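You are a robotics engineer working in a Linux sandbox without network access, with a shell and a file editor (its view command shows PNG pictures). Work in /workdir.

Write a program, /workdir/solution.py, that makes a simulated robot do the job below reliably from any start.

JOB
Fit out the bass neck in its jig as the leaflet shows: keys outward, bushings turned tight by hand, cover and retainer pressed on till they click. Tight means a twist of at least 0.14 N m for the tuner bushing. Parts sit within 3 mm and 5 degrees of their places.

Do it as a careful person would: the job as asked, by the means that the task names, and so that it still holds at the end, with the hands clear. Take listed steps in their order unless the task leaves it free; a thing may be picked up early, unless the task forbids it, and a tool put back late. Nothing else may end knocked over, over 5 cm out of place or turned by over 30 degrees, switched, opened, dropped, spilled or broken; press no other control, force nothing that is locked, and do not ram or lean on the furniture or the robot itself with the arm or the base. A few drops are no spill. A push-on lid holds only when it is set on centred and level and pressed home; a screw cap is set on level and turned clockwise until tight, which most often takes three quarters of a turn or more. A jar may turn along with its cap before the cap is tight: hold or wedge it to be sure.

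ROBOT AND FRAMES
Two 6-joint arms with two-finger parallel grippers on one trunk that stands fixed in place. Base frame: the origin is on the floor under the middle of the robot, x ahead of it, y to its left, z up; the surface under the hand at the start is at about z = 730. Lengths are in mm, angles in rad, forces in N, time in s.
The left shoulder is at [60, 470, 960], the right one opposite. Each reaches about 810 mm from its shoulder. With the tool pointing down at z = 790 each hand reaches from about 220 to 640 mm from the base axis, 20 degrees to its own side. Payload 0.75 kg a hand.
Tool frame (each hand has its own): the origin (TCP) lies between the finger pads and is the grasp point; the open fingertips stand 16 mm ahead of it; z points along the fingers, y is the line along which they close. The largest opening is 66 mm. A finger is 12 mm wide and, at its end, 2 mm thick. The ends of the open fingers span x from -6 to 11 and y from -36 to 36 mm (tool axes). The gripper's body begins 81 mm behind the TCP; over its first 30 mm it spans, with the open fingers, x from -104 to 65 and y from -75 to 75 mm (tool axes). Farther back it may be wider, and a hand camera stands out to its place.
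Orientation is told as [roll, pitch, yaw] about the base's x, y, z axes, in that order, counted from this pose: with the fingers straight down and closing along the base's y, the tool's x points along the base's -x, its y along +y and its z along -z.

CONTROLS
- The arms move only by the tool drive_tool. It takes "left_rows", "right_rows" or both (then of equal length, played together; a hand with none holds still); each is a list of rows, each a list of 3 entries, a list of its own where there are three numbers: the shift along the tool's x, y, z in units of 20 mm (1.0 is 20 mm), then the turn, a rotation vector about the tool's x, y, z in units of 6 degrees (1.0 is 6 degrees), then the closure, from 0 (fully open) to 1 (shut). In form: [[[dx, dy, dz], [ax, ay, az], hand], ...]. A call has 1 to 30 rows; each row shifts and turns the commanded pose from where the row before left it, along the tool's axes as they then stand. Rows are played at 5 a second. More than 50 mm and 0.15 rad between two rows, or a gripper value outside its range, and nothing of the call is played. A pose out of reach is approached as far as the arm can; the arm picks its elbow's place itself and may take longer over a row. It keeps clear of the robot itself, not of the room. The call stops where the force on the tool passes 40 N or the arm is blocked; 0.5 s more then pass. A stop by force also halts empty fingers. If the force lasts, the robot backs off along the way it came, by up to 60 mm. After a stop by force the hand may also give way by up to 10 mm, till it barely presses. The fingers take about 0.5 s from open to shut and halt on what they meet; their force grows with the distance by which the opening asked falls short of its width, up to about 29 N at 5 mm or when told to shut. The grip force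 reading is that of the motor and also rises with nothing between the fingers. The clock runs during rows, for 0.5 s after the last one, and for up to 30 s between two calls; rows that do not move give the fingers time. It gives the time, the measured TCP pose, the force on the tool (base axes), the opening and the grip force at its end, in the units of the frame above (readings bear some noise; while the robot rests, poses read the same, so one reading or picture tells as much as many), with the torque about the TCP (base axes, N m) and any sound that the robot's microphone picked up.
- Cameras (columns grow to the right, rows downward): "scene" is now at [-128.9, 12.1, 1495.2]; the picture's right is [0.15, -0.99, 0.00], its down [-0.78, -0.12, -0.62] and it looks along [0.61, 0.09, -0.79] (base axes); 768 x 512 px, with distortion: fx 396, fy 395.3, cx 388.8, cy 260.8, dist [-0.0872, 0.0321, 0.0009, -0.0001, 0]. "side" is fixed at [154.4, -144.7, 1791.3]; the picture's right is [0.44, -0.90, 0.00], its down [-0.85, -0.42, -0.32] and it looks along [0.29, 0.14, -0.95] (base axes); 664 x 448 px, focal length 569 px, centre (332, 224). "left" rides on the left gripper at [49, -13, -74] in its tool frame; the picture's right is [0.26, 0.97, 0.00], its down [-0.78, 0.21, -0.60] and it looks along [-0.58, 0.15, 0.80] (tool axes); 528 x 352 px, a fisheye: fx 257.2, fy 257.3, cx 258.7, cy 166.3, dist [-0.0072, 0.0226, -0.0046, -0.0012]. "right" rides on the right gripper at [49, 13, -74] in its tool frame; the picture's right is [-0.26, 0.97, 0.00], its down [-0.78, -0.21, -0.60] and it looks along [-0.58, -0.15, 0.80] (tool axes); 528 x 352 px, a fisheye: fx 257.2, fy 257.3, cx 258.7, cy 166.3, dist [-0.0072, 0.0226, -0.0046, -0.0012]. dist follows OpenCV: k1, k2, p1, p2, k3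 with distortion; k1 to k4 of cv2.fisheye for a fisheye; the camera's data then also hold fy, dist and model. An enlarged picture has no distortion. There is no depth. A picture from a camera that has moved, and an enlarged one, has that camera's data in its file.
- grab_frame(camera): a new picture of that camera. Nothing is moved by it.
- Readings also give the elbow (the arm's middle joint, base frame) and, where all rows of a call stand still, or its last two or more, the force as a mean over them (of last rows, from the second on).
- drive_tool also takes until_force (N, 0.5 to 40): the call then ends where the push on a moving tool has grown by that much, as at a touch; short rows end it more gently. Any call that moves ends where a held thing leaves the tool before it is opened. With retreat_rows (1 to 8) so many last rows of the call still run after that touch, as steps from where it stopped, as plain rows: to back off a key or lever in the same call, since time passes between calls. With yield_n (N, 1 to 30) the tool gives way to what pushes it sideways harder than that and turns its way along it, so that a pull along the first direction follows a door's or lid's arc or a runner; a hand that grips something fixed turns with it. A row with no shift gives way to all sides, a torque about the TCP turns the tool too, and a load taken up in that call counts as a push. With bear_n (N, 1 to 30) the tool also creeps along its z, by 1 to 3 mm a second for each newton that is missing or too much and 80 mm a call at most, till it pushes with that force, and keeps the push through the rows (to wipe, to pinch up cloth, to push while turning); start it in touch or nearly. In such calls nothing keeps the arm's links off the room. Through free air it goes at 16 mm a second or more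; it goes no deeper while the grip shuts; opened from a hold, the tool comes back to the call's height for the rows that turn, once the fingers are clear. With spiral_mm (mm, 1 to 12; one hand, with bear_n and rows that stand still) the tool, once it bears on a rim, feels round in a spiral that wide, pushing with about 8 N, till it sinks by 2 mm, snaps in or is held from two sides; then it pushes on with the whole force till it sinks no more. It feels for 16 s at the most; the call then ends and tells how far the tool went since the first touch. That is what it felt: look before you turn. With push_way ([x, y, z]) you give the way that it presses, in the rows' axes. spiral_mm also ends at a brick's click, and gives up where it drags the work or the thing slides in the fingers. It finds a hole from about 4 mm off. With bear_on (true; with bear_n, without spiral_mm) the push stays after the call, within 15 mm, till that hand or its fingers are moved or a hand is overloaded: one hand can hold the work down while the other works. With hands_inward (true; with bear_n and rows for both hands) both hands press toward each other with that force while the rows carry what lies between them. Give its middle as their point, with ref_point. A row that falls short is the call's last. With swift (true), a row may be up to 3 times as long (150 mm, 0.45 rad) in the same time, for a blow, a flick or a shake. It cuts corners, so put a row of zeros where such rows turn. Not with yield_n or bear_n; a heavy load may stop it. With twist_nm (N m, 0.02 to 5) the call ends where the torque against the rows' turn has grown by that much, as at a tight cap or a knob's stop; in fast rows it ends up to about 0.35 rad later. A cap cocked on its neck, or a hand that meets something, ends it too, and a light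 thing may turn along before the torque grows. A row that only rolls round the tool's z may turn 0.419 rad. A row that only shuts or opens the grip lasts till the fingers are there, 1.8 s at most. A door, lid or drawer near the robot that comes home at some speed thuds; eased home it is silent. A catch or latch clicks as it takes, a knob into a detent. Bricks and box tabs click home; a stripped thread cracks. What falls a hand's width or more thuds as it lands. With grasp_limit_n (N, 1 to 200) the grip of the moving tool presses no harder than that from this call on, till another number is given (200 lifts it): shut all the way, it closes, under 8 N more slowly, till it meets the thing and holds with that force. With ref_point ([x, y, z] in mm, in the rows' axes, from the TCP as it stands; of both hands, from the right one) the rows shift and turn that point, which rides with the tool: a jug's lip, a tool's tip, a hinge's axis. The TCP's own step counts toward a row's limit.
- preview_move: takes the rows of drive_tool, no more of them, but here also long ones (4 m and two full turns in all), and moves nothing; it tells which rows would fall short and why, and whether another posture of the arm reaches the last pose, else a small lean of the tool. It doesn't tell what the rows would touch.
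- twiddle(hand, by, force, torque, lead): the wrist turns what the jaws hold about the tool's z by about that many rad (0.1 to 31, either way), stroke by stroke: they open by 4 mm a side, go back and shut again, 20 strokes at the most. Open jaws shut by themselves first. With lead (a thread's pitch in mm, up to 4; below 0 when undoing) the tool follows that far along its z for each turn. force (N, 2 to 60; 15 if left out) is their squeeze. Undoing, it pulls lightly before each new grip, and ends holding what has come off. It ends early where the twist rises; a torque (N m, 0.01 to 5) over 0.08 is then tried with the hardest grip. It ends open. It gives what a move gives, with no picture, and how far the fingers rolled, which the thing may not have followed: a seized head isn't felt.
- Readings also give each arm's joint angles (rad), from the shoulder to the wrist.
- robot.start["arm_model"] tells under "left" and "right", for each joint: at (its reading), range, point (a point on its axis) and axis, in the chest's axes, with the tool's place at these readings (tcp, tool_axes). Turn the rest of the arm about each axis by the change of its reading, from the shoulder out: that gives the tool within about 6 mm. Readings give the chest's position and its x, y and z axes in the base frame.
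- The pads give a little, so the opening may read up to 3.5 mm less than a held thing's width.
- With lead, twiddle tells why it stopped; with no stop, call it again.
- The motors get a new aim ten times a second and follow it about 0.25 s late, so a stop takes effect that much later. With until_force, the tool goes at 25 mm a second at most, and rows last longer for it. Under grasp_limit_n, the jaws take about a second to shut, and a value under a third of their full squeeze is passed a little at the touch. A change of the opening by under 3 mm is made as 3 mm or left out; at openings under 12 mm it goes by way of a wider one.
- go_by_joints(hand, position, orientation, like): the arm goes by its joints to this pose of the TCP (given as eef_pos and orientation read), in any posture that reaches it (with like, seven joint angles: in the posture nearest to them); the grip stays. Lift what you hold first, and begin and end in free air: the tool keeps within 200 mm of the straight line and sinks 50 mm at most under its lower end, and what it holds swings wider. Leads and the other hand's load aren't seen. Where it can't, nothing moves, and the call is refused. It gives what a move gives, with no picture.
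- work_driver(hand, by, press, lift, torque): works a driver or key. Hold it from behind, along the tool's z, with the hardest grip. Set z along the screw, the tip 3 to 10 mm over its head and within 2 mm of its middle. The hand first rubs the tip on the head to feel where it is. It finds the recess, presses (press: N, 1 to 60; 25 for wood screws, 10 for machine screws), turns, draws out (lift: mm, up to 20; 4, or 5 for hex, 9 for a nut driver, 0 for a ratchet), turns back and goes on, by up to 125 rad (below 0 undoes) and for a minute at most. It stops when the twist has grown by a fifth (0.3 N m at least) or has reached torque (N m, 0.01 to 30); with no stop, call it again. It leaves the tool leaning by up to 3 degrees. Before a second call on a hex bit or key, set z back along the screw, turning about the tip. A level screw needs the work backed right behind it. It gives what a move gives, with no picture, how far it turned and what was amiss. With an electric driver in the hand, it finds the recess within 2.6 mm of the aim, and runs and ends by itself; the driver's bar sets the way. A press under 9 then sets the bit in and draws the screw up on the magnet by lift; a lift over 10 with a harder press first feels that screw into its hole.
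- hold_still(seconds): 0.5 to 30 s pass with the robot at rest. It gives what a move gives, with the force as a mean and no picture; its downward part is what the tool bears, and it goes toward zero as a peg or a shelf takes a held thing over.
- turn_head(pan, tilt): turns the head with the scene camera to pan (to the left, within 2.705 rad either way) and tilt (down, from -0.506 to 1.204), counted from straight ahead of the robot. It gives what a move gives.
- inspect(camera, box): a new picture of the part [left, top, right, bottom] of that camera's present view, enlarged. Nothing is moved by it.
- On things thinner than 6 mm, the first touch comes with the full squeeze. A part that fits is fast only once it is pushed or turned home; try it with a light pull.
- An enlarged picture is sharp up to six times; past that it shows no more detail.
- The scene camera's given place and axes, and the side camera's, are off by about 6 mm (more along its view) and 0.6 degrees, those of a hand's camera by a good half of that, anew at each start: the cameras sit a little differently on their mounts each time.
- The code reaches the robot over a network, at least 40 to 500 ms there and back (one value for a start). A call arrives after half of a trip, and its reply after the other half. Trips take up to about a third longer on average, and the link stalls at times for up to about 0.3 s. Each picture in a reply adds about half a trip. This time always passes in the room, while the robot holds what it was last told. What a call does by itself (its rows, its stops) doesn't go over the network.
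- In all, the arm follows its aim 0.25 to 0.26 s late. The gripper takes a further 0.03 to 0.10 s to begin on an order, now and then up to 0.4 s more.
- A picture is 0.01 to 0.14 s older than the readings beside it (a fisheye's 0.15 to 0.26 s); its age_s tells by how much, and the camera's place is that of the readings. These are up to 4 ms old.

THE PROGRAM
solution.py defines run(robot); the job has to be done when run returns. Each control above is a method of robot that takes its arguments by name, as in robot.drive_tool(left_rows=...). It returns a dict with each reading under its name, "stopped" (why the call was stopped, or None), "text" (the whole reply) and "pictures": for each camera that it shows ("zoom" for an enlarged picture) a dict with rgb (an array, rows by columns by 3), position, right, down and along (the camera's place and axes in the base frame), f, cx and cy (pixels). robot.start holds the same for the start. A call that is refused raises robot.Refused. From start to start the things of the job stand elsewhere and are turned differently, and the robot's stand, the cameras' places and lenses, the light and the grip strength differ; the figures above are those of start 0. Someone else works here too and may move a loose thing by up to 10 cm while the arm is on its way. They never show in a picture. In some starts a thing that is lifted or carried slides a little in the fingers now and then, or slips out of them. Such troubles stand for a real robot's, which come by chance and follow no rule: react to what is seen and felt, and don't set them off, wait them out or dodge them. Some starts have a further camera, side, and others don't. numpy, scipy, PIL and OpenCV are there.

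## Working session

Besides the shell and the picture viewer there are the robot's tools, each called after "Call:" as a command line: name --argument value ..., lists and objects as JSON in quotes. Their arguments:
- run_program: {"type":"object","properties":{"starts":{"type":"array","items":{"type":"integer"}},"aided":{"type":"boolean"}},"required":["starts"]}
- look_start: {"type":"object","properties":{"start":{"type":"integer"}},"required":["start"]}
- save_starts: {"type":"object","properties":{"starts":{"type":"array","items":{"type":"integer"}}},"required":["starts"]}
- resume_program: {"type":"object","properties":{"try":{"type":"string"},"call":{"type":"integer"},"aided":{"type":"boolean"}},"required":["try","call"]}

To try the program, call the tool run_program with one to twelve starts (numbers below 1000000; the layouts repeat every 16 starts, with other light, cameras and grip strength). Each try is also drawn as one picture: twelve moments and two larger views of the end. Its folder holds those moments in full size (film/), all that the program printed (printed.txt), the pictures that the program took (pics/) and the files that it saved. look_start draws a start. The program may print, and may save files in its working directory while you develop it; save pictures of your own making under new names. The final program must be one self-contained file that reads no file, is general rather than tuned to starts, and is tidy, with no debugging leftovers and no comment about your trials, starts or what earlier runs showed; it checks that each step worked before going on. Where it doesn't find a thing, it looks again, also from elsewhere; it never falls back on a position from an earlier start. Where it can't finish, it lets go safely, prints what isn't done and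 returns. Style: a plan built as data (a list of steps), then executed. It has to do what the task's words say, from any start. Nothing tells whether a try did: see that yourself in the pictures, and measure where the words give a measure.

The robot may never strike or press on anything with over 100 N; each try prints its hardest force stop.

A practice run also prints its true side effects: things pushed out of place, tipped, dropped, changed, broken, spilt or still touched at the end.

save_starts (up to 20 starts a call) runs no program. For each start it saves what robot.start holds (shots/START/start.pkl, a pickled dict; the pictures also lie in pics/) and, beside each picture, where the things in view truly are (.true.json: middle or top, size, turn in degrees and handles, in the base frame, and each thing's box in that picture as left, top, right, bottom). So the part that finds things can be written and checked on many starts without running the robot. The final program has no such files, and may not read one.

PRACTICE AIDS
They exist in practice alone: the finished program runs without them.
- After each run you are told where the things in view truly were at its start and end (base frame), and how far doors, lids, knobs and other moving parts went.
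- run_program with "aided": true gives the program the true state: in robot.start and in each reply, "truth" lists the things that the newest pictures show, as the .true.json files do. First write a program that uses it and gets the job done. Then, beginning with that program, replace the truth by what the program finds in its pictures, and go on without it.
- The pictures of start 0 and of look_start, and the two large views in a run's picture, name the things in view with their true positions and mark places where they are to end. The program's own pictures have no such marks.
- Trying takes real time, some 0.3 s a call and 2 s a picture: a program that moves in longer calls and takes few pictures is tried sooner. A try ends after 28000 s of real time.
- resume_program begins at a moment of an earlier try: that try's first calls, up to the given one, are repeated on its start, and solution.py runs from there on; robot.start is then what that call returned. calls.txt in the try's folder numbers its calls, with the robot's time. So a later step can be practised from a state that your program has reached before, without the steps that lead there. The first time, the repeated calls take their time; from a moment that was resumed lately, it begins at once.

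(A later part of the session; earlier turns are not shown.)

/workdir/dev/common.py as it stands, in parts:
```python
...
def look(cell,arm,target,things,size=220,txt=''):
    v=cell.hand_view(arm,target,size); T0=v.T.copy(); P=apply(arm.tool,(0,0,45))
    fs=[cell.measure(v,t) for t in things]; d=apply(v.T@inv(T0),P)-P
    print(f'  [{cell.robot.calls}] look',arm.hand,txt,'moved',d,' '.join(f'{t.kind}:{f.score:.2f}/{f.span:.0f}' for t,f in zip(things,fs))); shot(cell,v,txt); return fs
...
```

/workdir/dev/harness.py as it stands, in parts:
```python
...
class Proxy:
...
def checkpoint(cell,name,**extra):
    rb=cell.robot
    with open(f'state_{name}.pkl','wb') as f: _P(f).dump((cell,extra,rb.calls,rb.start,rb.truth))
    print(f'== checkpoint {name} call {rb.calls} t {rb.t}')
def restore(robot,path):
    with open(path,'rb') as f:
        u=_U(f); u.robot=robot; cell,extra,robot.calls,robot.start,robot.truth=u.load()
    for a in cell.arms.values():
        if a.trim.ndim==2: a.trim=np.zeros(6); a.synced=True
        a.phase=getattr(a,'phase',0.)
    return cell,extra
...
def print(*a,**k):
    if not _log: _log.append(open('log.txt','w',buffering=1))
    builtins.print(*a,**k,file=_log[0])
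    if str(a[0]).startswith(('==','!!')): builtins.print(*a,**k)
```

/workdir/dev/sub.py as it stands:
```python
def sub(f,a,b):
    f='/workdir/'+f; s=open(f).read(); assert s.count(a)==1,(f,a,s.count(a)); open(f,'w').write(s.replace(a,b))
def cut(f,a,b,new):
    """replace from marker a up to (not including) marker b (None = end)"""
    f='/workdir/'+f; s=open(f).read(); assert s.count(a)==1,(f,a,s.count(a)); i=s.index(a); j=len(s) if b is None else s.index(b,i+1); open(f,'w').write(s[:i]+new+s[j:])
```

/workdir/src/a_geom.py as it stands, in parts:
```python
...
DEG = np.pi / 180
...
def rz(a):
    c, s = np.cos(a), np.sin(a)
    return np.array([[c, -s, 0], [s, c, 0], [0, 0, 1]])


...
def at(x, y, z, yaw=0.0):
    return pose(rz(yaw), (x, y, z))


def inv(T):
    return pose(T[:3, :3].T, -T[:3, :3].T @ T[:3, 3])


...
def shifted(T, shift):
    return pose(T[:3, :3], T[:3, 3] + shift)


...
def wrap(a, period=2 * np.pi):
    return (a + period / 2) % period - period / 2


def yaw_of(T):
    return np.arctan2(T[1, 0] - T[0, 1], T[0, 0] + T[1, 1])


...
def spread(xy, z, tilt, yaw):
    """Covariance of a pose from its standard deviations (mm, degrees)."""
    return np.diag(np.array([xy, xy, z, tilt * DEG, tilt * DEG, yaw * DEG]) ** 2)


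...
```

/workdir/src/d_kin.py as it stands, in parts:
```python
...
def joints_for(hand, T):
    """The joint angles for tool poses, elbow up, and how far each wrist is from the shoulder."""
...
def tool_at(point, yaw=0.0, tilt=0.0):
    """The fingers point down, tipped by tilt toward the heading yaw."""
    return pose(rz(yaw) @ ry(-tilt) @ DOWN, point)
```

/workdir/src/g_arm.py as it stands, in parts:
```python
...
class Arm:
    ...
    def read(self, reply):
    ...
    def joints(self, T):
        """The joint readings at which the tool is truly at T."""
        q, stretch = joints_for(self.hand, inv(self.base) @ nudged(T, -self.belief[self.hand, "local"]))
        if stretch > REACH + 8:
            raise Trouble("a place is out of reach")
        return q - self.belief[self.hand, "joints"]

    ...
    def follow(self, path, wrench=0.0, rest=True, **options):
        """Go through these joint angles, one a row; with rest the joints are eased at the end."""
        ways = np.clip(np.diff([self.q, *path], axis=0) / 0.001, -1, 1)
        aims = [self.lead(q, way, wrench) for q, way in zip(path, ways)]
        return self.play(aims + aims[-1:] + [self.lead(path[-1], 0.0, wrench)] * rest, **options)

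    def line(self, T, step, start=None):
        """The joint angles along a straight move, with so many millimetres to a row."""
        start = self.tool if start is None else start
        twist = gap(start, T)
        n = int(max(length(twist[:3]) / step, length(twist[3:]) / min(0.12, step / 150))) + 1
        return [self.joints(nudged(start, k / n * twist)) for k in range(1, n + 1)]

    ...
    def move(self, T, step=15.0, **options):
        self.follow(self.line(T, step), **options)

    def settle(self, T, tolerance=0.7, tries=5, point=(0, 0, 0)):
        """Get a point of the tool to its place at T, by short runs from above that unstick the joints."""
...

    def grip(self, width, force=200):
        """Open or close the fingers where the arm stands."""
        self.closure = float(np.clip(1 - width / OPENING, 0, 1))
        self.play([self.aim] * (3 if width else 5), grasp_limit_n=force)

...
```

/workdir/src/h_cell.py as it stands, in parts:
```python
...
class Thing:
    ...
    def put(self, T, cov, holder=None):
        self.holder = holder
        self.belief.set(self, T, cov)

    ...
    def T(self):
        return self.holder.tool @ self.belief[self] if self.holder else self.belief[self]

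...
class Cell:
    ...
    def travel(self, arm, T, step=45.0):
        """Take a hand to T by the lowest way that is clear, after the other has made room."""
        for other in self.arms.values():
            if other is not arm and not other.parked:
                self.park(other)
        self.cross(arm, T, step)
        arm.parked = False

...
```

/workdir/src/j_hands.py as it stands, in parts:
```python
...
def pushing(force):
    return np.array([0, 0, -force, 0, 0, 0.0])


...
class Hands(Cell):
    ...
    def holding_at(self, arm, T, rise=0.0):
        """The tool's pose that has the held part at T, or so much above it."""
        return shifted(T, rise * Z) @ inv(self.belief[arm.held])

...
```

View /tmp/a.png

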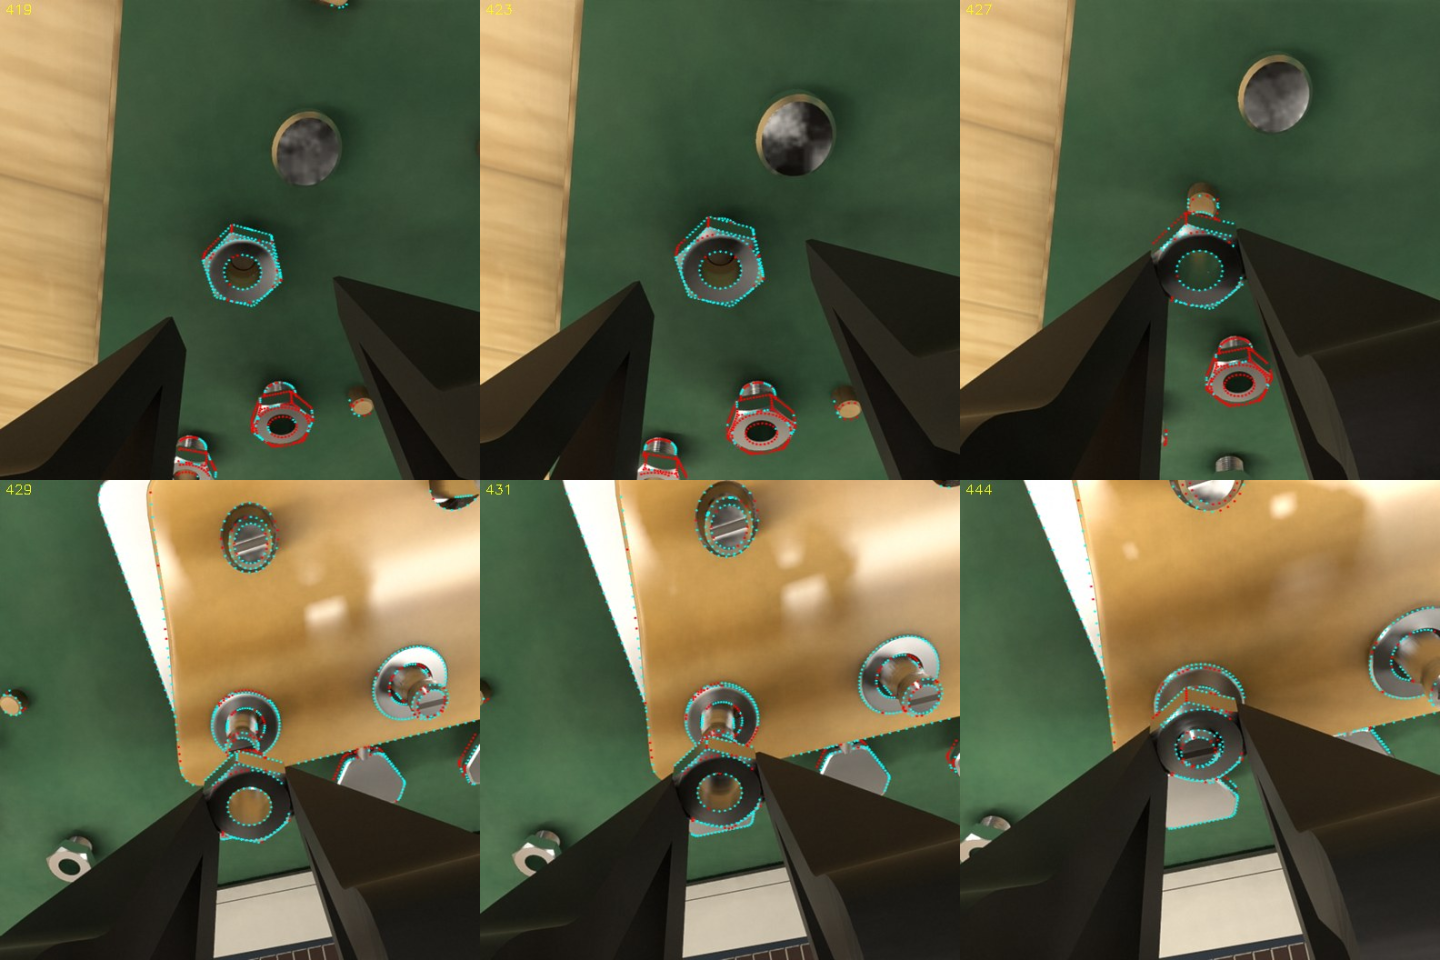

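```bash
cd /workdir
python - <<'E'
exec(open('/workdir/dev/sub.py').read())
sub('src/g_arm.py','''    def grip(self, width''','''    def wiggle(self, T, radius, wrench):
        """Go to and fro across T in the level plane, on ever new lines, while exerting a wrench."""
        self.phase += 0.7
        tips = [radius * rz(self.phase + 2.75 * k) @ X for k in range(7)] + [np.zeros(3)]
        self.follow([self.joints(shifted(T, tip)) for tip in np.repeat(tips, 2, 0)], wrench)

    def grip(self, width''')
E
cat > dev/e12.py <<'E'
def tb(cell,k='bushing'): return [(t['centre'],t['foot_top_z'],t['yaw'],t['tilt']) for t in cell.robot.truth if k in t['name'] and t['centre'][2]>770]
def run(robot):
    cell,x=restore(Proxy(robot),'/workdir/runs/030_start5/state_onpost.pkl'); goal=x['goal']
    arm=cell.arms['right']; part=arm.held
    h=lambda: part.T[2,3]-goal[2,3]
    arm.move(cell.holding_at(arm,goal,10.5),3); print('h',h())
    H=inv(cell.belief[part]); held=lambda rise: shifted(goal,rise*Z)@H
    arm.grip(29); part.put(shifted(goal,10.5*Z),spread(.4,.3,1,3)); arm.held=None
    for k in range(3):
        arm.follow(arm.line(held(-3.2),3),pushing(1.5)); arm.grip(0); print(tb(cell),tb(cell,'washer'))
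        arm.wiggle(held(-2.9),1.5,pushing(.5)); arm.grip(29)
        arm.move(held(16),6)
        cell.look(arm,part.centre,part,spread(.3,8,1,20)); print('h',h(),tb(cell),tb(cell,'washer'))
        if h()<7: break
    checkpoint(cell,'through',goal=goal,H=H,part=part)
E
dev/mk dev/common.py dev/e12.py
```

```text
(no output)
```

Call:
resume_program --try "030_start5" --call 434 --aided true

```text
start 5: the program ran to its end; ended at 1026 s after 20 calls; force stops 0; side effects: none; picture: runs/031_start5/film.png
truly, at the start (base frame, mm): bass neck middle [344.0, 45.0, 753.0], turned -90.0 degrees; bass tuner middle [626.0, 381.0, 766.0], turned 45.0 degrees; tuner washer middle [416.0, 275.0, 749.0], turned -90.0 degrees; bass tuner middle [590.0, 278.0, 766.0], turned -90.0 degrees; tuner washer middle [416.0, 219.0, 749.0], turned -90.0 degrees; bass tuner middle [590.0, 216.0, 766.0], turned -90.0 degrees; tuner washer middle [416.0, 163.0, 749.0], turned -90.0 degrees; bass tuner middle [590.0, 154.0, 766.0], turned -90.0 degrees; tuner washer middle [416.0, 107.0, 749.0], turned -90.0 degrees; bass tuner middle [590.0, 92.0, 766.0], turned -90.0 degrees; tuner washer middle [416.0, 51.0, 749.0], turned -90.0 degrees; bone nut middle [358.0, -315.0, 744.0], turned 92.0 degrees; tuner bushing middle [405.0, -327.0, 748.0], turned -4.0 degrees; tuner bushing middle [453.0, -403.0, 748.0], turned -90.0 degrees; tuner bushing middle [504.0, -376.0, 748.0], turned 120.0 degrees; tuner bushing middle [541.0, -403.0, 748.0], turned -90.0 degrees
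truly, at the end (base frame, mm): bass neck middle [489.0, 46.0, 780.0], turned -90.0 degrees; bass tuner middle [446.0, -186.0, 778.0], turned 91.0 degrees; tuner washer middle [416.0, 275.0, 749.0], turned -90.0 degrees; bass tuner middle [446.0, -238.0, 778.0], turned 90.0 degrees; tuner washer middle [416.0, 219.0, 749.0], turned -90.0 degrees; bass tuner middle [535.0, -161.0, 777.0], turned -90.0 degrees; tuner washer middle [514.0, -259.0, 783.0], turned 150.0 degrees; bass tuner middle [535.0, -214.0, 778.0], turned -91.0 degrees; tuner washer middle [514.0, -155.0, 783.0], turned -166.0 degrees; bass tuner middle [535.0, -266.0, 778.0], turned -90.0 degrees; tuner washer middle [515.0, -206.0, 783.0], turned -91.0 degrees; bone nut middle [358.0, -315.0, 744.0], turned 92.0 degrees; tuner bushing middle [405.0, -327.0, 748.0], turned -4.0 degrees; tuner bushing middle [514.0, -259.0, 786.0], turned -149.0 degrees; tuner bushing middle [504.0, -376.0, 748.0], turned 120.0 degrees; tuner bushing middle [541.0, -403.0, 748.0], turned -90.0 degrees
== checkpoint through call 454 t 1025.1
```

```bash
cd /workdir && cat runs/031_start5/log.txt | cut -c1-300; dev/ov 031 0 1000 3 480
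```

```text
  [435] move [0.71 0.26 0.65] F [ 0.5 -0.3  1.7]
h 11.153859392904359
  [436] grip 29 -> 29.0 0.1
  [437] push [1.39 0.28 0.98] F [2.2 0.6 5.6]
  [438] grip 0 -> 20.5 29.8
[([513.0, -259.0, 792.0], [783.0, 801.0], -146.0, 3)] [([515.0, -258.0, 783.0], [782.0, 784.0], 151.0, 0), ([513.0, -155.0, 783.0], [782.0, 784.0], -166.0, 0), ([514.0, -206.0, 783.0], [782.0, 784.0], -91.0, 0)]
  [439] push [0.21 0.14 1.26] F [-4.46 -2.23 -0.86]
  [440] grip 29 -> 29.5 0.1
  [441] move [ 0.83  1.   -0.7 ] F [ 6.6  2.5 -1.1]
  [442] look r kit:0.98/259 neck:0.82/633 tuner:0.78/399 bushing:0.72/741 d[-0.05 0.50 -0.36 | 1.0 0.9 34.7]
h 10.142708485882316 [([514.0, -258.0, 792.0], [783.0, 801.0], -146.0, 1)] [([515.0, -258.0, 783.0], [782.0, 784.0], 151.0, 0), ([513.0, -155.0, 783.0], [782.0, 784.0], -166.0, 0), ([515.0, -206.0, 783.0], [782.0, 784.0], -91.0, 0)]
  [443] push [0.36 0.32 1.04] F [0.7 0.5 4.4]
  [444] grip 0 -> 20.5 30.0
[([514.0, -258.0, 792.0], [783.0, 801.0], -146.0, 1)] [([515.0, -259.0, 783.0], [782.0, 784.0], 151.0, 0), ([514.0, -155.0, 783.0], [782.0, 784.0], -166.0, 0), ([515.0, -206.0, 783.0], [782.0, 784.0], -91.0, 0)]
  [445] push [-0.65  0.02  1.03] F [-3.27 -1.56 -0.25]
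  [446] grip 29 -> 29.5 0.1
  [447] move [-0.25 -0.16 -1.41] F [ 0.7 -0.2 -1.6]
  [448] look r kit:0.99/258 neck:0.81/646 tuner:0.78/401 bushing:0.69/746
h 10.142527307681071 [([514.0, -259.0, 792.0], [783.0, 801.0], -146.0, 2)] [([514.0, -259.0, 783.0], [782.0, 784.0], 151.0, 0), ([514.0, -155.0, 783.0], [782.0, 784.0], -166.0, 0), ([515.0, -206.0, 783.0], [782.0, 784.0], -91.0, 0)]
  [449] push [0.47 0.42 1.09] F [4.3 3.1 4.4]
  [450] grip 0 -> 20.5 29.6
[([514.0, -259.0, 792.0], [784.0, 801.0], -146.0, 1)] [([515.0, -259.0, 783.0], [782.0, 784.0], 150.0, 0), ([514.0, -155.0, 783.0], [782.0, 784.0], -166.0, 0), ([515.0, -206.0, 783.0], [782.0, 784.0], -91.0, 0)]
  [451] push [ 1.02 -0.11  1.86] F [ 1.09  1.1  -0.11]
  [452] grip 29 -> 29.5 0.1
  [453] move [ 0.43 -0.56 -1.69] F [ 1.8  2.1 -1.4]
  [454] look r kit:0.98/260 neck:0.82/609 tuner:0.77/405 bushing:0.77/677 d[-0.26 -0.13 -5.86 | -0.3 -0.7 -3.3]
h 4.263544611964512 [([514.0, -259.0, 786.0], [778.0, 795.0], -149.0, 0)] [([514.0, -259.0, 783.0], [782.0, 784.0], 150.0, 0), ([514.0, -155.0, 783.0], [782.0, 784.0], -166.0, 0), ([515.0, -206.0, 783.0], [782.0, 784.0], -91.0, 0)]
== checkpoint through call 454 t 1025.1
[442, 448, 454]
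```

View /tmp/a.png

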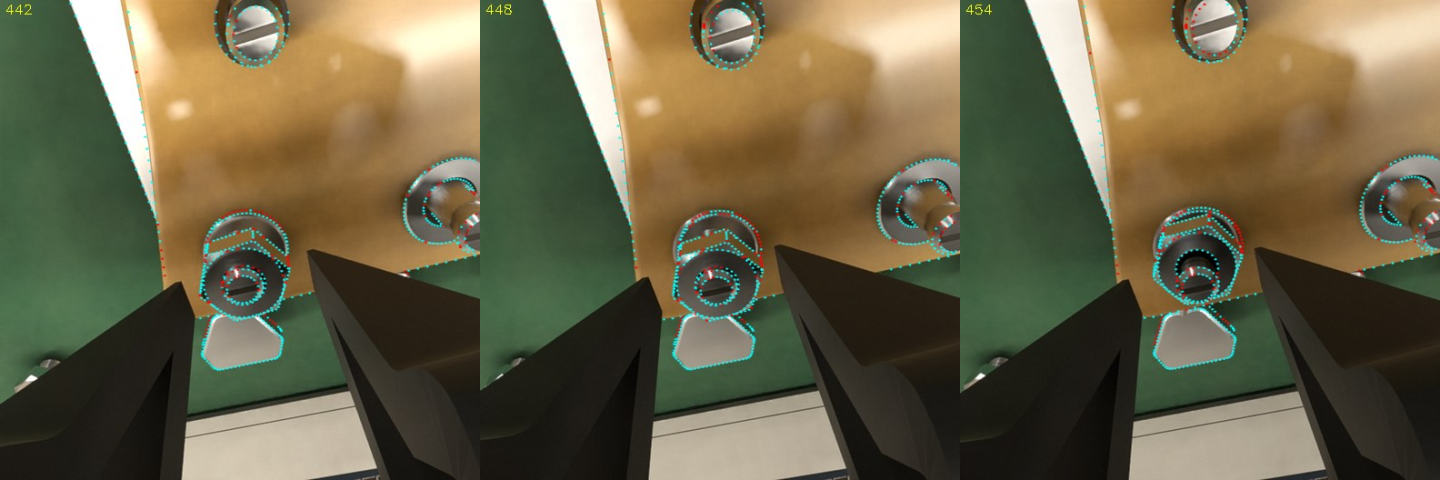

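```bash
cd /workdir
cat > dev/e13.py <<'E'
def tb(cell,k='bushing'): return [(t['centre'],t['foot_top_z'],t['yaw'],t['tilt']) for t in cell.robot.truth if k in t['name'] and t['centre'][2]>770]
def run(robot):
    cell,x=restore(Proxy(robot),'/workdir/runs/031_start5/state_through.pkl'); goal,H,part=x['goal'],x['H'],x['part']
    arm=cell.arms['right']; p=goal[:3,3]
    y0=yaw_of(goal); yaw=y0+wrap(yaw_of(part.T)-y0-30*DEG,60*DEG)+30*DEG
    tool=lambda yaw,h: at(p[0],p[1],p[2]+h,yaw)@H
    h=4.3
    def state(tag): 
        T=arm.tool@inv(H); print(f'{tag} h={T[2,3]-p[2]:.2f} xy',T[:2,3]-p[:2],f'yaw {yaw_of(T)/DEG:.1f} lag {(joints_for(arm.hand,arm.aim)[0]-arm.q)[5]*1000:.1f} w {arm.width} F',arm.force,'M',arm.moment); return T[2,3]-p[2]
    for k in range(22):
        arm.move(tool(yaw,h+.3),8); arm.grip(0); state('grip'); h=(arm.tool@inv(H))[2,3]-p[2]
        for a in (10,30,45,60):
            arm.follow(arm.line(tool(yaw-a*DEG,h-.5),15),pushing(2),rest=False); arm.read(cell.robot.drive_tool(right_rows=[[[0,0,0],[0,0,0],1.]]*2)); hh=state(f'  {a}')
            if abs(arm.moment[2])>.45: break
        m=abs(arm.moment[2])
        arm.grip(28); cell.robot.grab_frame(camera='right'); print(k,tb(cell)); h=min(h,tb(cell)[0][1][0]-740-p[2]+.5)
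        if k==3: checkpoint(cell,'t3',goal=goal,H=H,part=part)
        if m>.3: break
    checkpoint(cell,'tight',goal=goal,H=H,part=part)
E
dev/mk dev/common.py dev/e13.py
```

```text
(no output)
```

Call:
resume_program --try "031_start5" --call 454 --aided true

```text
start 5: the program ran to its end; ended at 1461 s after 264 calls; force stops 0; side effects: none; picture: runs/032_start5/film.png
truly, at the start (base frame, mm): bass neck middle [344.0, 45.0, 753.0], turned -90.0 degrees; bass tuner middle [626.0, 381.0, 766.0], turned 45.0 degrees; tuner washer middle [416.0, 275.0, 749.0], turned -90.0 degrees; bass tuner middle [590.0, 278.0, 766.0], turned -90.0 degrees; tuner washer middle [416.0, 219.0, 749.0], turned -90.0 degrees; bass tuner middle [590.0, 216.0, 766.0], turned -90.0 degrees; tuner washer middle [416.0, 163.0, 749.0], turned -90.0 degrees; bass tuner middle [590.0, 154.0, 766.0], turned -90.0 degrees; tuner washer middle [416.0, 107.0, 749.0], turned -90.0 degrees; bass tuner middle [590.0, 92.0, 766.0], turned -90.0 degrees; tuner washer middle [416.0, 51.0, 749.0], turned -90.0 degrees; bone nut middle [358.0, -315.0, 744.0], turned 92.0 degrees; tuner bushing middle [405.0, -327.0, 748.0], turned -4.0 degrees; tuner bushing middle [453.0, -403.0, 748.0], turned -90.0 degrees; tuner bushing middle [504.0, -376.0, 748.0], turned 120.0 degrees; tuner bushing middle [541.0, -403.0, 748.0], turned -90.0 degrees
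truly, at the end (base frame, mm): bass neck middle [489.0, 45.0, 780.0], turned -90.0 degrees; bass tuner middle [446.0, -186.0, 778.0], turned 90.0 degrees; tuner washer middle [416.0, 275.0, 749.0], turned -90.0 degrees; bass tuner middle [446.0, -238.0, 778.0], turned 90.0 degrees; tuner washer middle [416.0, 219.0, 749.0], turned -90.0 degrees; bass tuner middle [535.0, -162.0, 778.0], turned -90.0 degrees; tuner washer middle [514.0, -259.0, 783.0], turned 153.0 degrees; bass tuner middle [535.0, -214.0, 778.0], turned -90.0 degrees; tuner washer middle [512.0, -156.0, 783.0], turned -167.0 degrees; bass tuner middle [535.0, -267.0, 778.0], turned -93.0 degrees; tuner washer middle [513.0, -207.0, 783.0], turned -111.0 degrees; bone nut middle [358.0, -315.0, 744.0], turned 92.0 degrees; tuner bushing middle [405.0, -327.0, 748.0], turned -4.0 degrees; tuner bushing middle [514.0, -259.0, 783.0], turned 93.0 degrees; tuner bushing middle [504.0, -376.0, 748.0], turned 120.0 degrees; tuner bushing middle [541.0, -403.0, 748.0], turned -90.0 degrees
== checkpoint t3 call 502 t 1103.2
== checkpoint tight call 718 t 1460.5
```

```bash
cd /workdir && grep -v "^  \[" runs/032_start5/log.txt | cut -c1-130 | head -150
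```

```text
grip h=5.28 xy [0.57 0.31] yaw -88.5 lag 1.2 w 18.0 F [2.96 1.6  0.43] M [-0.17  0.18 -0.02]
  10 h=5.17 xy [0.88 0.17] yaw -98.2 lag 14.1 w 18.0 F [4.81 2.86 0.56] M [-0.17  0.14 -0.03]
  30 h=5.16 xy [0.92 0.2 ] yaw -118.1 lag 11.5 w 18.0 F [ 6.47  3.74 -1.29] M [-0.05  0.03  0.02]
  45 h=4.99 xy [ 0.72 -0.05] yaw -133.2 lag 7.7 w 18.0 F [ 5.43  3.35 -3.64] M [0.   0.   0.02]
  60 h=5.19 xy [ 0.35 -0.24] yaw -148.4 lag 9.4 w 18.0 F [ 2.06  1.33 -0.17] M [ 0.17 -0.22  0.05]
0 [([514.0, -259.0, 786.0], [777.0, 794.0], 152.0, 0)]
grip h=7.53 xy [1.01 0.4 ] yaw -88.5 lag 4.0 w 18.0 F [0.17 0.31 1.32] M [-0.21  0.21 -0.06]
  10 h=7.57 xy [0.96 0.11] yaw -98.5 lag 5.4 w 18.0 F [ 5.51  3.33 -3.62] M [-0.03  0.06  0.01]
  30 h=7.34 xy [ 1.2  -0.03] yaw -118.2 lag 11.6 w 18.0 F [ 6.86  3.63 -2.14] M [-0.07  0.12  0.01]
  45 h=7.12 xy [ 1.09 -0.15] yaw -133.5 lag 5.9 w 18.0 F [ 6.21  3.12 -3.98] M [-0.06  0.02 -0.02]
  60 h=7.31 xy [ 0.96 -0.47] yaw -148.5 lag 4.9 w 18.0 F [ 9.13  4.08 -2.5 ] M [-0.06  0.1   0.03]
1 [([514.0, -259.0, 786.0], [777.0, 794.0], 92.0, 0)]
grip h=6.31 xy [1.84 0.35] yaw -88.6 lag 1.6 w 18.0 F [4.08 2.54 2.78] M [-0.2   0.18 -0.01]
  10 h=6.47 xy [1.79 0.19] yaw -98.4 lag 8.0 w 18.0 F [ 9.34  4.51 -1.92] M [-0.06  0.08  0.  ]
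  30 h=6.39 xy [ 1.51 -0.22] yaw -118.5 lag 5.4 w 18.0 F [ 8.99  4.33 -2.92] M [-0.03  0.06 -0.01]
  45 h=6.42 xy [ 1.65 -0.2 ] yaw -133.2 lag 10.8 w 18.0 F [ 6.59  3.69 -2.65] M [-0.13  0.11  0.01]
  60 h=6.03 xy [ 1.83 -0.55] yaw -148.3 lag 10.0 w 18.0 F [ 7.91  3.98 -1.44] M [-0.16  0.19  0.03]
2 [([514.0, -259.0, 786.0], [777.0, 794.0], 32.0, 0)]
grip h=8.81 xy [2.33 0.99] yaw -88.9 lag -1.4 w 18.0 F [-2.93 -1.49  0.08] M [ 0.06 -0.11  0.06]
  10 h=8.36 xy [0.75 0.03] yaw -98.6 lag 4.5 w 18.0 F [ 3.7   1.77 -2.72] M [ 0.08 -0.17  0.04]
  30 h=8.13 xy [ 0.69 -0.02] yaw -118.3 lag 9.2 w 18.0 F [ 8.4   4.56 -1.9 ] M [-0.06  0.19  0.01]
  45 h=8.30 xy [ 0.9  -0.24] yaw -133.8 lag 1.2 w 18.0 F [ 9.46  4.69 -2.34] M [-0.04  0.17  0.01]
  60 h=8.24 xy [ 0.58 -0.18] yaw -148.4 lag 8.4 w 18.0 F [ 7.46  3.81 -2.58] M [-0.02 -0.02  0.05]
3 [([514.0, -259.0, 785.0], [777.0, 794.0], -28.0, 0)]
== checkpoint t3 call 502 t 1103.2
grip h=5.21 xy [0.57 0.07] yaw -88.7 lag 2.7 w 18.0 F [-1.69 -0.8  -0.06] M [-0.09  0.02  0.03]
  10 h=5.29 xy [0.5  0.04] yaw -98.6 lag 6.5 w 18.0 F [ 4.39  2.48 -2.84] M [ 0.   -0.08  0.02]
  30 h=5.42 xy [0.62 0.08] yaw -118.6 lag 8.2 w 18.0 F [ 0.59  0.14 -1.47] M [ 0.08 -0.06  0.04]
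  45 h=5.38 xy [0.5  0.08] yaw -133.5 lag 7.7 w 18.0 F [ 7.13  3.75 -1.05] M [-0.03  0.11  0.02]
  60 h=5.12 xy [0.44 0.28] yaw -148.5 lag 9.4 w 18.0 F [ 5.29  2.76 -1.83] M [ 0.05 -0.01  0.  ]
4 [([514.0, -259.0, 785.0], [777.0, 794.0], -88.0, 0)]
grip h=7.49 xy [2.58 0.82] yaw -88.5 lag 5.0 w 18.0 F [1.75 1.26 0.71] M [-0.16  0.03 -0.04]
  10 h=8.09 xy [1.26 0.3 ] yaw -98.6 lag 6.7 w 18.0 F [ 3.92  2.25 -4.13] M [ 0.16 -0.22  0.04]
  30 h=7.82 xy [ 2.01 -0.11] yaw -118.7 lag 4.1 w 18.0 F [ 8.41  3.75 -1.89] M [-0.05  0.16 -0.01]
  45 h=7.77 xy [ 2.17 -0.4 ] yaw -133.4 lag 8.6 w 18.0 F [ 7.71  3.84 -3.74] M [ 0.03  0.09 -0.01]
  60 h=7.81 xy [ 1.76 -0.84] yaw -148.5 lag 6.7 w 18.0 F [ 7.5   3.44 -3.44] M [ 0.03 -0.06  0.04]
5 [([514.0, -259.0, 785.0], [777.0, 794.0], -148.0, 0)]
grip h=6.55 xy [1.36 0.32] yaw -88.6 lag 3.3 w 18.0 F [0.04 0.39 0.28] M [-0.27  0.21 -0.01]
  10 h=6.68 xy [1.52 0.11] yaw -98.5 lag 6.2 w 18.0 F [ 7.14  3.5  -3.02] M [-0.09  0.09  0.  ]
  30 h=6.74 xy [ 1.24 -0.27] yaw -118.8 lag 4.0 w 18.0 F [10.14  5.28 -2.63] M [-0.08  0.13 -0.03]
  45 h=6.29 xy [ 1.32 -0.42] yaw -133.4 lag 7.9 w 18.0 F [ 5.96  3.19 -1.65] M [-0.07 -0.05  0.06]
  60 h=6.52 xy [ 1.32 -0.53] yaw -148.7 lag 2.2 w 18.0 F [ 8.79  4.4  -2.38] M [-0.06  0.11 -0.01]
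6 [([514.0, -259.0, 785.0], [776.0, 793.0], 152.0, 0)]
grip h=4.51 xy [1.71 0.06] yaw -88.6 lag 2.5 w 18.0 F [2.81 2.38 1.04] M [-0.21  0.17 -0.02]
  10 h=4.71 xy [ 1.47 -0.03] yaw -98.5 lag 4.8 w 18.0 F [ 6.45  3.07 -3.28] M [-0.07  0.06 -0.03]
  30 h=4.76 xy [ 1.19 -0.5 ] yaw -118.3 lag 8.0 w 18.0 F [ 4.72  3.29 -3.93] M [ 0.   -0.13  0.03]
  45 h=4.89 xy [ 1.01 -0.48] yaw -133.4 lag 6.4 w 18.0 F [ 4.74  2.16 -1.68] M [ 0.02 -0.05  0.  ]
  60 h=4.21 xy [ 1.07 -0.43] yaw -148.5 lag 4.2 w 18.0 F [8.62 3.5  1.22] M [-0.16  0.25  0.  ]
7 [([514.0, -259.0, 785.0], [776.0, 793.0], 92.0, 0)]
grip h=6.91 xy [1.33 0.46] yaw -88.6 lag 0.9 w 18.0 F [-4.33 -1.93  0.18] M [ 0.06 -0.2  -0.01]
  10 h=6.86 xy [1.29 0.2 ] yaw -98.4 lag 7.5 w 18.0 F [ 6.09  3.56 -1.39] M [ 0.    0.03 -0.01]
  30 h=6.86 xy [ 1.24 -0.19] yaw -118.5 lag 8.8 w 18.0 F [ 7.88  4.15 -2.04] M [ 0.05 -0.03 -0.01]
  45 h=6.74 xy [ 1.22 -0.36] yaw -133.4 lag 8.3 w 18.0 F [ 6.12  3.27 -1.88] M [ 0.08 -0.05  0.01]
  60 h=6.45 xy [ 1.33 -0.51] yaw -148.6 lag 5.0 w 18.0 F [ 7.09  3.   -0.56] M [-0.04  0.07  0.02]
8 [([514.0, -259.0, 785.0], [776.0, 793.0], 32.0, 0)]
grip h=7.64 xy [1.8  0.56] yaw -88.8 lag -0.5 w 18.0 F [-2.36 -0.82  0.2 ] M [ 0.08 -0.14  0.04]
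  10 h=7.48 xy [1.21 0.12] yaw -98.5 lag 7.1 w 18.0 F [ 7.92  4.01 -1.57] M [ 0.06  0.02 -0.01]
  30 h=7.26 xy [ 0.87 -0.08] yaw -118.6 lag 0.6 w 18.0 F [ 7.67  4.23 -2.88] M [-0.02  0.16  0.01]
  45 h=7.30 xy [ 0.72 -0.27] yaw -133.5 lag 5.9 w 18.0 F [ 7.58  5.   -1.37] M [-0.12  0.09  0.05]
  60 h=8.87 xy [ 1.58 -1.67] yaw -148.7 lag 2.2 w 8.2 F [ 0.3  -0.09  0.3 ] M [ 0.01 -0.3   0.05]
9 [([513.0, -259.0, 784.0], [776.0, 793.0], -24.0, 0)]
grip h=4.19 xy [0.28 0.24] yaw -88.6 lag 3.8 w 18.0 F [ 3.53  2.23 -0.02] M [-0.11  0.13 -0.02]
  10 h=4.08 xy [0.32 0.16] yaw -98.4 lag 8.8 w 18.0 F [7.62 4.08 0.02] M [-0.12  0.24 -0.03]
  30 h=4.16 xy [ 0.45 -0.12] yaw -118.6 lag 5.7 w 18.0 F [2.33 2.04 0.01] M [ 0.08 -0.1  -0.03]
  45 h=3.87 xy [ 0.9  -0.13] yaw -133.7 lag 5.0 w 18.0 F [ 3.42  2.09 -0.4 ] M [-0.03  0.01  0.05]
  60 h=3.98 xy [ 0.79 -0.1 ] yaw -148.6 lag 5.1 w 18.0 F [ 9.17  4.55 -1.71] M [ 0.02  0.04 -0.01]
10 [([514.0, -259.0, 784.0], [776.0, 793.0], -87.0, 0)]
grip h=7.55 xy [0.34 0.04] yaw -88.7 lag 0.8 w 18.0 F [-4.46 -2.42 -0.22] M [ 0.07 -0.2   0.04]
  10 h=8.69 xy [ 1.78 -0.15] yaw -98.4 lag 6.2 w 8.0 F [ 7.26  3.44 -0.13] M [ 0.02 -0.07  0.04]
  30 h=8.26 xy [ 1.86 -0.23] yaw -118.1 lag 12.5 w 8.2 F [8.23 3.68 2.1 ] M [-0.22  0.11  0.05]
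  45 h=8.45 xy [ 1.2  -0.89] yaw -133.5 lag 5.3 w 8.2 F [10.78  4.94 -0.29] M [-0.03  0.07  0.07]
  60 h=8.28 xy [ 1.13 -0.46] yaw -148.6 lag 2.6 w 8.2 F [-1.78 -1.36  4.21] M [ 0.02 -0.11  0.  ]
11 [([514.0, -259.0, 784.0], [776.0, 793.0], -89.0, 0)]
grip h=4.68 xy [0.68 0.08] yaw -88.8 lag -0.6 w 18.0 F [-0.64 -0.61 -0.25] M [-0.03  0.11  0.03]
  10 h=4.75 xy [ 0.76 -0.05] yaw -98.4 lag 9.9 w 18.0 F [ 5.23  2.36 -2.63] M [-0.06  0.1   0.06]
  30 h=4.66 xy [0.76 0.26] yaw -118.7 lag 2.7 w 18.0 F [ 1.18 -0.06 -4.2 ] M [ 0.16 -0.18  0.03]
  45 h=4.68 xy [ 0.75 -0.02] yaw -133.7 lag 4.9 w 18.0 F [ 6.73  3.25 -2.93] M [0.02 0.11 0.01]
  60 h=4.62 xy [ 0.85 -0.11] yaw -148.7 lag 5.2 w 18.0 F [ 5.93  3.07 -3.37] M [ 0.08 -0.05  0.  ]
12 [([514.0, -259.0, 784.0], [776.0, 793.0], -149.0, 0)]
grip h=7.51 xy [2.16 0.47] yaw -88.7 lag 2.1 w 17.2 F [-0.01 -0.02  1.76] M [-0.04 -0.13 -0.03]
  10 h=9.60 xy [1.55 0.56] yaw -98.3 lag 7.2 w 8.2 F [ 6.57  2.69 -0.1 ] M [ 0.09 -0.24  0.07]
  30 h=8.79 xy [ 1.69 -0.08] yaw -118.3 lag 8.1 w 8.0 F [5.53 3.04 4.11] M [-0.19  0.16 -0.01]
  45 h=8.81 xy [ 1.37 -0.41] yaw -133.2 lag 7.8 w 8.2 F [ 8.02  4.09 -0.01] M [-0.09  0.19  0.07]
  60 h=8.66 xy [ 0.65 -0.03] yaw -148.6 lag 5.2 w 8.2 F [0.9  0.49 4.21] M [-0.09 -0.02  0.06]
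13 [([514.0, -259.0, 784.0], [776.0, 793.0], -155.0, 0)]
grip h=4.11 xy [1.23 0.54] yaw -88.5 lag 6.4 w 18.0 F [2.72 2.12 0.27] M [-0.09  0.23  0.01]
  10 h=4.42 xy [0.85 0.03] yaw -98.6 lag 7.1 w 18.0 F [ 9.8   4.65 -2.83] M [-0.06  0.15  0.01]
  30 h=4.30 xy [ 1.01 -0.31] yaw -118.6 lag 7.1 w 18.0 F [ 6.83  3.03 -2.61] M [-0.01  0.11  0.  ]
  45 h=4.13 xy [ 1.3  -0.48] yaw -133.4 lag 9.8 w 18.0 F [ 6.75  3.21 -2.73] M [-0.11  0.15  0.02]
  60 h=4.12 xy [ 1.32 -0.78] yaw -148.5 lag 7.3 w 18.0 F [7.   3.02 0.15] M [ 0.03 -0.09  0.06]
14 [([514.0, -259.0, 784.0], [775.0, 792.0], 153.0, 0)]
grip h=4.99 xy [ 1.14 -0.31] yaw -88.8 lag -2.7 w 18.0 F [ 2.29  1.86 -0.07] M [-0.06  0.03 -0.03]
  10 h=4.88 xy [ 0.9 -0.4] yaw -98.6 lag 5.5 w 18.0 F [ 6.04  3.17 -2.16] M [-0.03 -0.06  0.04]
  30 h=4.74 xy [ 1.18 -0.38] yaw -118.1 lag 8.8 w 18.0 F [ 8.4   3.55 -0.3 ] M [-0.18  0.09  0.03]
  45 h=4.94 xy [ 0.76 -0.69] yaw -133.6 lag 1.5 w 18.0 F [ 3.05  2.1  -4.61] M [ 0.09 -0.25  0.07]
  60 h=4.34 xy [ 0.82 -0.75] yaw -148.7 lag 3.3 w 18.0 F [-6.8  -3.31  0.24] M [ 0.08 -0.2   0.01]
15 [([514.0, -259.0, 784.0], [775.0, 792.0], 91.0, 0)]
grip h=4.93 xy [1.48 0.31] yaw -88.9 lag -2.2 w 18.0 F [-0.03  0.34  1.49] M [-0.23  0.22  0.  ]
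  10 h=5.05 xy [1.29 0.19] yaw -98.6 lag 5.4 w 18.0 F [ 9.66  5.03 -2.08] M [-0.07  0.11  0.02]
  30 h=5.06 xy [ 1.29 -0.19] yaw -118.3 lag 12.7 w 18.0 F [6.4  4.43 1.04] M [-0.19  0.14  0.  ]
  45 h=5.02 xy [ 1.46 -0.37] yaw -133.8 lag 2.0 w 18.0 F [ 4.26  2.67 -1.21] M [ 0.   -0.06 -0.03]
  60 h=5.02 xy [ 1.04 -0.47] yaw -148.6 lag 4.4 w 18.0 F [ 3.41  1.65 -3.2 ] M [ 0.02 -0.09  0.02]
16 [([514.0, -259.0, 784.0], [775.0, 792.0], 32.0, 0)]
grip h=4.47 xy [ 0.83 -0.03] yaw -88.8 lag 1.8 w 18.0 F [-0.43  0.9   0.72] M [-0.21  0.2  -0.01]
  10 h=4.71 xy [ 0.97 -0.  ] yaw -98.6 lag 8.8 w 18.0 F [ 3.4   1.92 -2.  ] M [-0.06 -0.04  0.01]
  30 h=4.32 xy [0.81 0.08] yaw -118.6 lag 3.9 w 18.0 F [ 6.26  3.35 -0.02] M [-0.07  0.02  0.01]
  45 h=4.48 xy [ 1.05 -0.22] yaw -133.5 lag 7.6 w 18.0 F [ 4.22  2.59 -4.3 ] M [ 0.02 -0.05  0.  ]
  60 h=4.42 xy [ 0.85 -0.52] yaw -148.6 lag 7.9 w 18.0 F [ 5.29  2.76 -3.39] M [-0.05  0.03  0.02]
17 [([514.0, -259.0, 783.0], [775.0, 792.0], -28.0, 0)]
grip h=5.17 xy [ 0.88 -0.  ] yaw -89.0 lag -7.7 w 18.0 F [-0.79 -0.39  0.1 ] M [-0.02 -0.01  0.  ]
  10 h=5.19 xy [ 0.79 -0.25] yaw -98.7 lag 5.3 w 18.0 F [0.65 0.88 0.11] M [ 0.11 -0.22  0.03]
  30 h=4.92 xy [ 0.85 -0.49] yaw -118.5 lag 6.6 w 18.0 F [7.83 4.78 0.07] M [-0.15  0.21  0.01]
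  45 h=5.32 xy [ 0.65 -0.42] yaw -133.6 lag 4.4 w 18.0 F [ 8.76  5.3  -1.69] M [-0.09  0.01 -0.01]
  60 h=5.23 xy [ 0.87 -0.48] yaw -148.5 lag 5.1 w 18.0 F [6.58 3.8  0.03] M [-0.14  0.27  0.02]
18 [([514.0, -259.0, 783.0], [775.0, 792.0], -87.0, 0)]
grip h=4.83 xy [ 1.29 -0.19] yaw -88.8 lag 0.5 w 18.0 F [3.02 1.87 1.35] M [-0.2   0.21  0.02]
  10 h=4.90 xy [ 0.9  -0.16] yaw -98.6 lag 7.2 w 18.0 F [ 3.25  1.62 -2.79] M [ 0.07 -0.13  0.03]
  30 h=4.45 xy [ 0.99 -0.55] yaw -118.7 lag 3.7 w 18.0 F [ 6.99  3.71 -0.43] M [-0.14  0.18  0.  ]
  45 h=4.71 xy [ 0.46 -0.33] yaw -133.8 lag 5.4 w 18.0 F [ 6.99  3.42 -4.63] M [-0.04  0.05 -0.02]
  60 h=4.35 xy [ 0.75 -0.64] yaw -148.5 lag 7.8 w 18.0 F [8.13 4.53 0.81] M [-0.1   0.25 -0.03]
19 [([514.0, -259.0, 783.0], [775.0, 792.0], -147.0, 0)]
grip h=4.46 xy [1.39 0.08] yaw -88.9 lag 1.2 w 18.0 F [1.48 1.33 1.96] M [-0.18  0.21 -0.03]
  10 h=4.46 xy [1.33 0.11] yaw -98.6 lag 6.3 w 18.0 F [6.6  3.77 1.58] M [-0.16  0.19 -0.01]
  30 h=4.18 xy [ 0.69 -0.21] yaw -118.5 lag 5.4 w 18.0 F [8.35 5.11 0.12] M [ 0.    0.08 -0.02]
  45 h=4.13 xy [ 1.12 -0.55] yaw -133.5 lag 9.5 w 18.0 F [-1.52  0.    0.69] M [ 0.04 -0.05 -0.01]
  60 h=4.16 xy [ 0.88 -0.23] yaw -148.4 lag 8.8 w 18.0 F [3.62 1.14 0.07] M [-0.03 -0.04  0.04]
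20 [([514.0, -259.0, 783.0], [774.0, 791.0], 152.0, 0)]
grip h=5.36 xy [2.45 0.06] yaw -88.8 lag 0.3 w 18.0 F [-1.67 -0.71  0.08] M [ 0.11 -0.17  0.02]
  10 h=5.69 xy [ 1.19 -0.63] yaw -98.7 lag 6.5 w 18.0 F [ 2.48  1.47 -1.4 ] M [ 0.13 -0.28  0.05]
  30 h=5.13 xy [ 1.52 -0.76] yaw -118.5 lag 8.5 w 18.0 F [9.07 4.65 0.24] M [-0.09  0.18 -0.02]
  45 h=5.33 xy [ 1.58 -1.07] yaw -133.5 lag 8.6 w 18.0 F [ 4.57  2.16 -2.95] M [ 0.12 -0.13  0.01]
  60 h=4.98 xy [ 1.68 -1.26] yaw -148.6 lag 9.5 w 18.0 F [ 6.33  2.66 -0.62] M [-0.12  0.18 -0.01]
21 [([514.0, -259.0, 783.0], [774.0, 791.0], 93.0, 0)]
== checkpoint tight call 718 t 1460.5
```

```bash
cd /workdir
cat > dev/e14.py <<'E'
def tb(cell,k='bushing'): return [(t['centre'],t['foot_top_z'],t['yaw'],t['tilt']) for t in cell.robot.truth if k in t['name'] and t['centre'][2]>770]
def run(robot):
    cell,x=restore(Proxy(robot),'/workdir/runs/032_start5/state_tight.pkl'); goal,part=x['goal'],x['part']
    arm=cell.arms['right']; p=goal[:3,3]; rb=cell.robot
    yaw=np.radians(93+90)
    T=tool_at((p[0],p[1],46+16),wrap(yaw,60*DEG)+60*DEG)
    arm.move(shifted(arm.tool,30*Z),8); cell.travel(arm,shifted(T,20*Z)); arm.settle(T,.7,5)
    roll=lambda deg,c,n=1: [[[0,0,0],[0,0,deg/6/n],c]]*n
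    def show(r,tag):
        arm.read(r); print(tag,'q5 %.1f'%(arm.q[5]/DEG),'w',arm.width,'M',arm.moment,'F',arm.force,'tip z %.1f'%(arm.tool[2,3]-16),r['stopped'] or '')
    for k in range(4):
        show(rb.drive_tool(right_rows=roll(0,1.,4)),'grip'); q0=arm.q[5]
        r=rb.drive_tool(right_rows=roll(120,1.,15),twist_nm=.1); show(r,'turn'); print(r['text'][:300].replace('\n',' | '))
        if r['stopped']: break
        rb.drive_tool(right_rows=roll(0,.55,2)+roll(-120,.55,6)); rb.grab_frame(camera='right'); print(tb(cell))
    rb.grab_frame(camera='right'); print(tb(cell),tb(cell,'bass tuner'))
    for k in range(16):
        show(rb.drive_tool(right_rows=roll(4,1.,1)+roll(0,1.,2)),f'+{4*k+4}')
        if k%3==2: rb.grab_frame(camera='right'); print(tb(cell),[t[2] for t in tb(cell,'bass tuner')])
    rb.drive_tool(right_rows=roll(0,.55,3))
E
dev/mk dev/common.py dev/e14.py
```

```text
(no output)
```

Call:
resume_program --try "032_start5" --call 718 --aided true

```text
start 5: the program ran to its end; ended at 1525 s after 40 calls; force stops 0; side effects: none; picture: runs/033_start5/film.png
truly, at the start (base frame, mm): bass neck middle [344.0, 45.0, 753.0], turned -90.0 degrees; bass tuner middle [626.0, 381.0, 766.0], turned 45.0 degrees; tuner washer middle [416.0, 275.0, 749.0], turned -90.0 degrees; bass tuner middle [590.0, 278.0, 766.0], turned -90.0 degrees; tuner washer middle [416.0, 219.0, 749.0], turned -90.0 degrees; bass tuner middle [590.0, 216.0, 766.0], turned -90.0 degrees; tuner washer middle [416.0, 163.0, 749.0], turned -90.0 degrees; bass tuner middle [590.0, 154.0, 766.0], turned -90.0 degrees; tuner washer middle [416.0, 107.0, 749.0], turned -90.0 degrees; bass tuner middle [590.0, 92.0, 766.0], turned -90.0 degrees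; tuner washer middle [416.0, 51.0, 749.0], turned -90.0 degrees; bone nut middle [358.0, -315.0, 744.0], turned 92.0 degrees; tuner bushing middle [405.0, -327.0, 748.0], turned -4.0 degrees; tuner bushing middle [453.0, -403.0, 748.0], turned -90.0 degrees; tuner bushing middle [504.0, -376.0, 748.0], turned 120.0 degrees; tuner bushing middle [541.0, -403.0, 748.0], turned -90.0 degrees
truly, at the end (base frame, mm): bass neck middle [489.0, 45.0, 780.0], turned -90.0 degrees; bass tuner middle [446.0, -186.0, 778.0], turned 90.0 degrees; tuner washer middle [416.0, 275.0, 749.0], turned -90.0 degrees; bass tuner middle [446.0, -238.0, 778.0], turned 90.0 degrees; tuner washer middle [416.0, 219.0, 749.0], turned -90.0 degrees; bass tuner middle [535.0, -162.0, 778.0], turned -90.0 degrees; tuner washer middle [514.0, -259.0, 783.0], turned 152.0 degrees; bass tuner middle [535.0, -214.0, 778.0], turned -90.0 degrees; tuner washer middle [512.0, -155.0, 783.0], turned -167.0 degrees; bass tuner middle [535.0, -267.0, 778.0], turned -93.0 degrees; tuner washer middle [513.0, -207.0, 783.0], turned -111.0 degrees; bone nut middle [358.0, -315.0, 744.0], turned 92.0 degrees; tuner bushing middle [405.0, -327.0, 748.0], turned -4.0 degrees; tuner bushing middle [514.0, -259.0, 782.0], turned 180.0 degrees; tuner bushing middle [504.0, -376.0, 748.0], turned 120.0 degrees; tuner bushing middle [541.0, -403.0, 748.0], turned -90.0 degrees
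```

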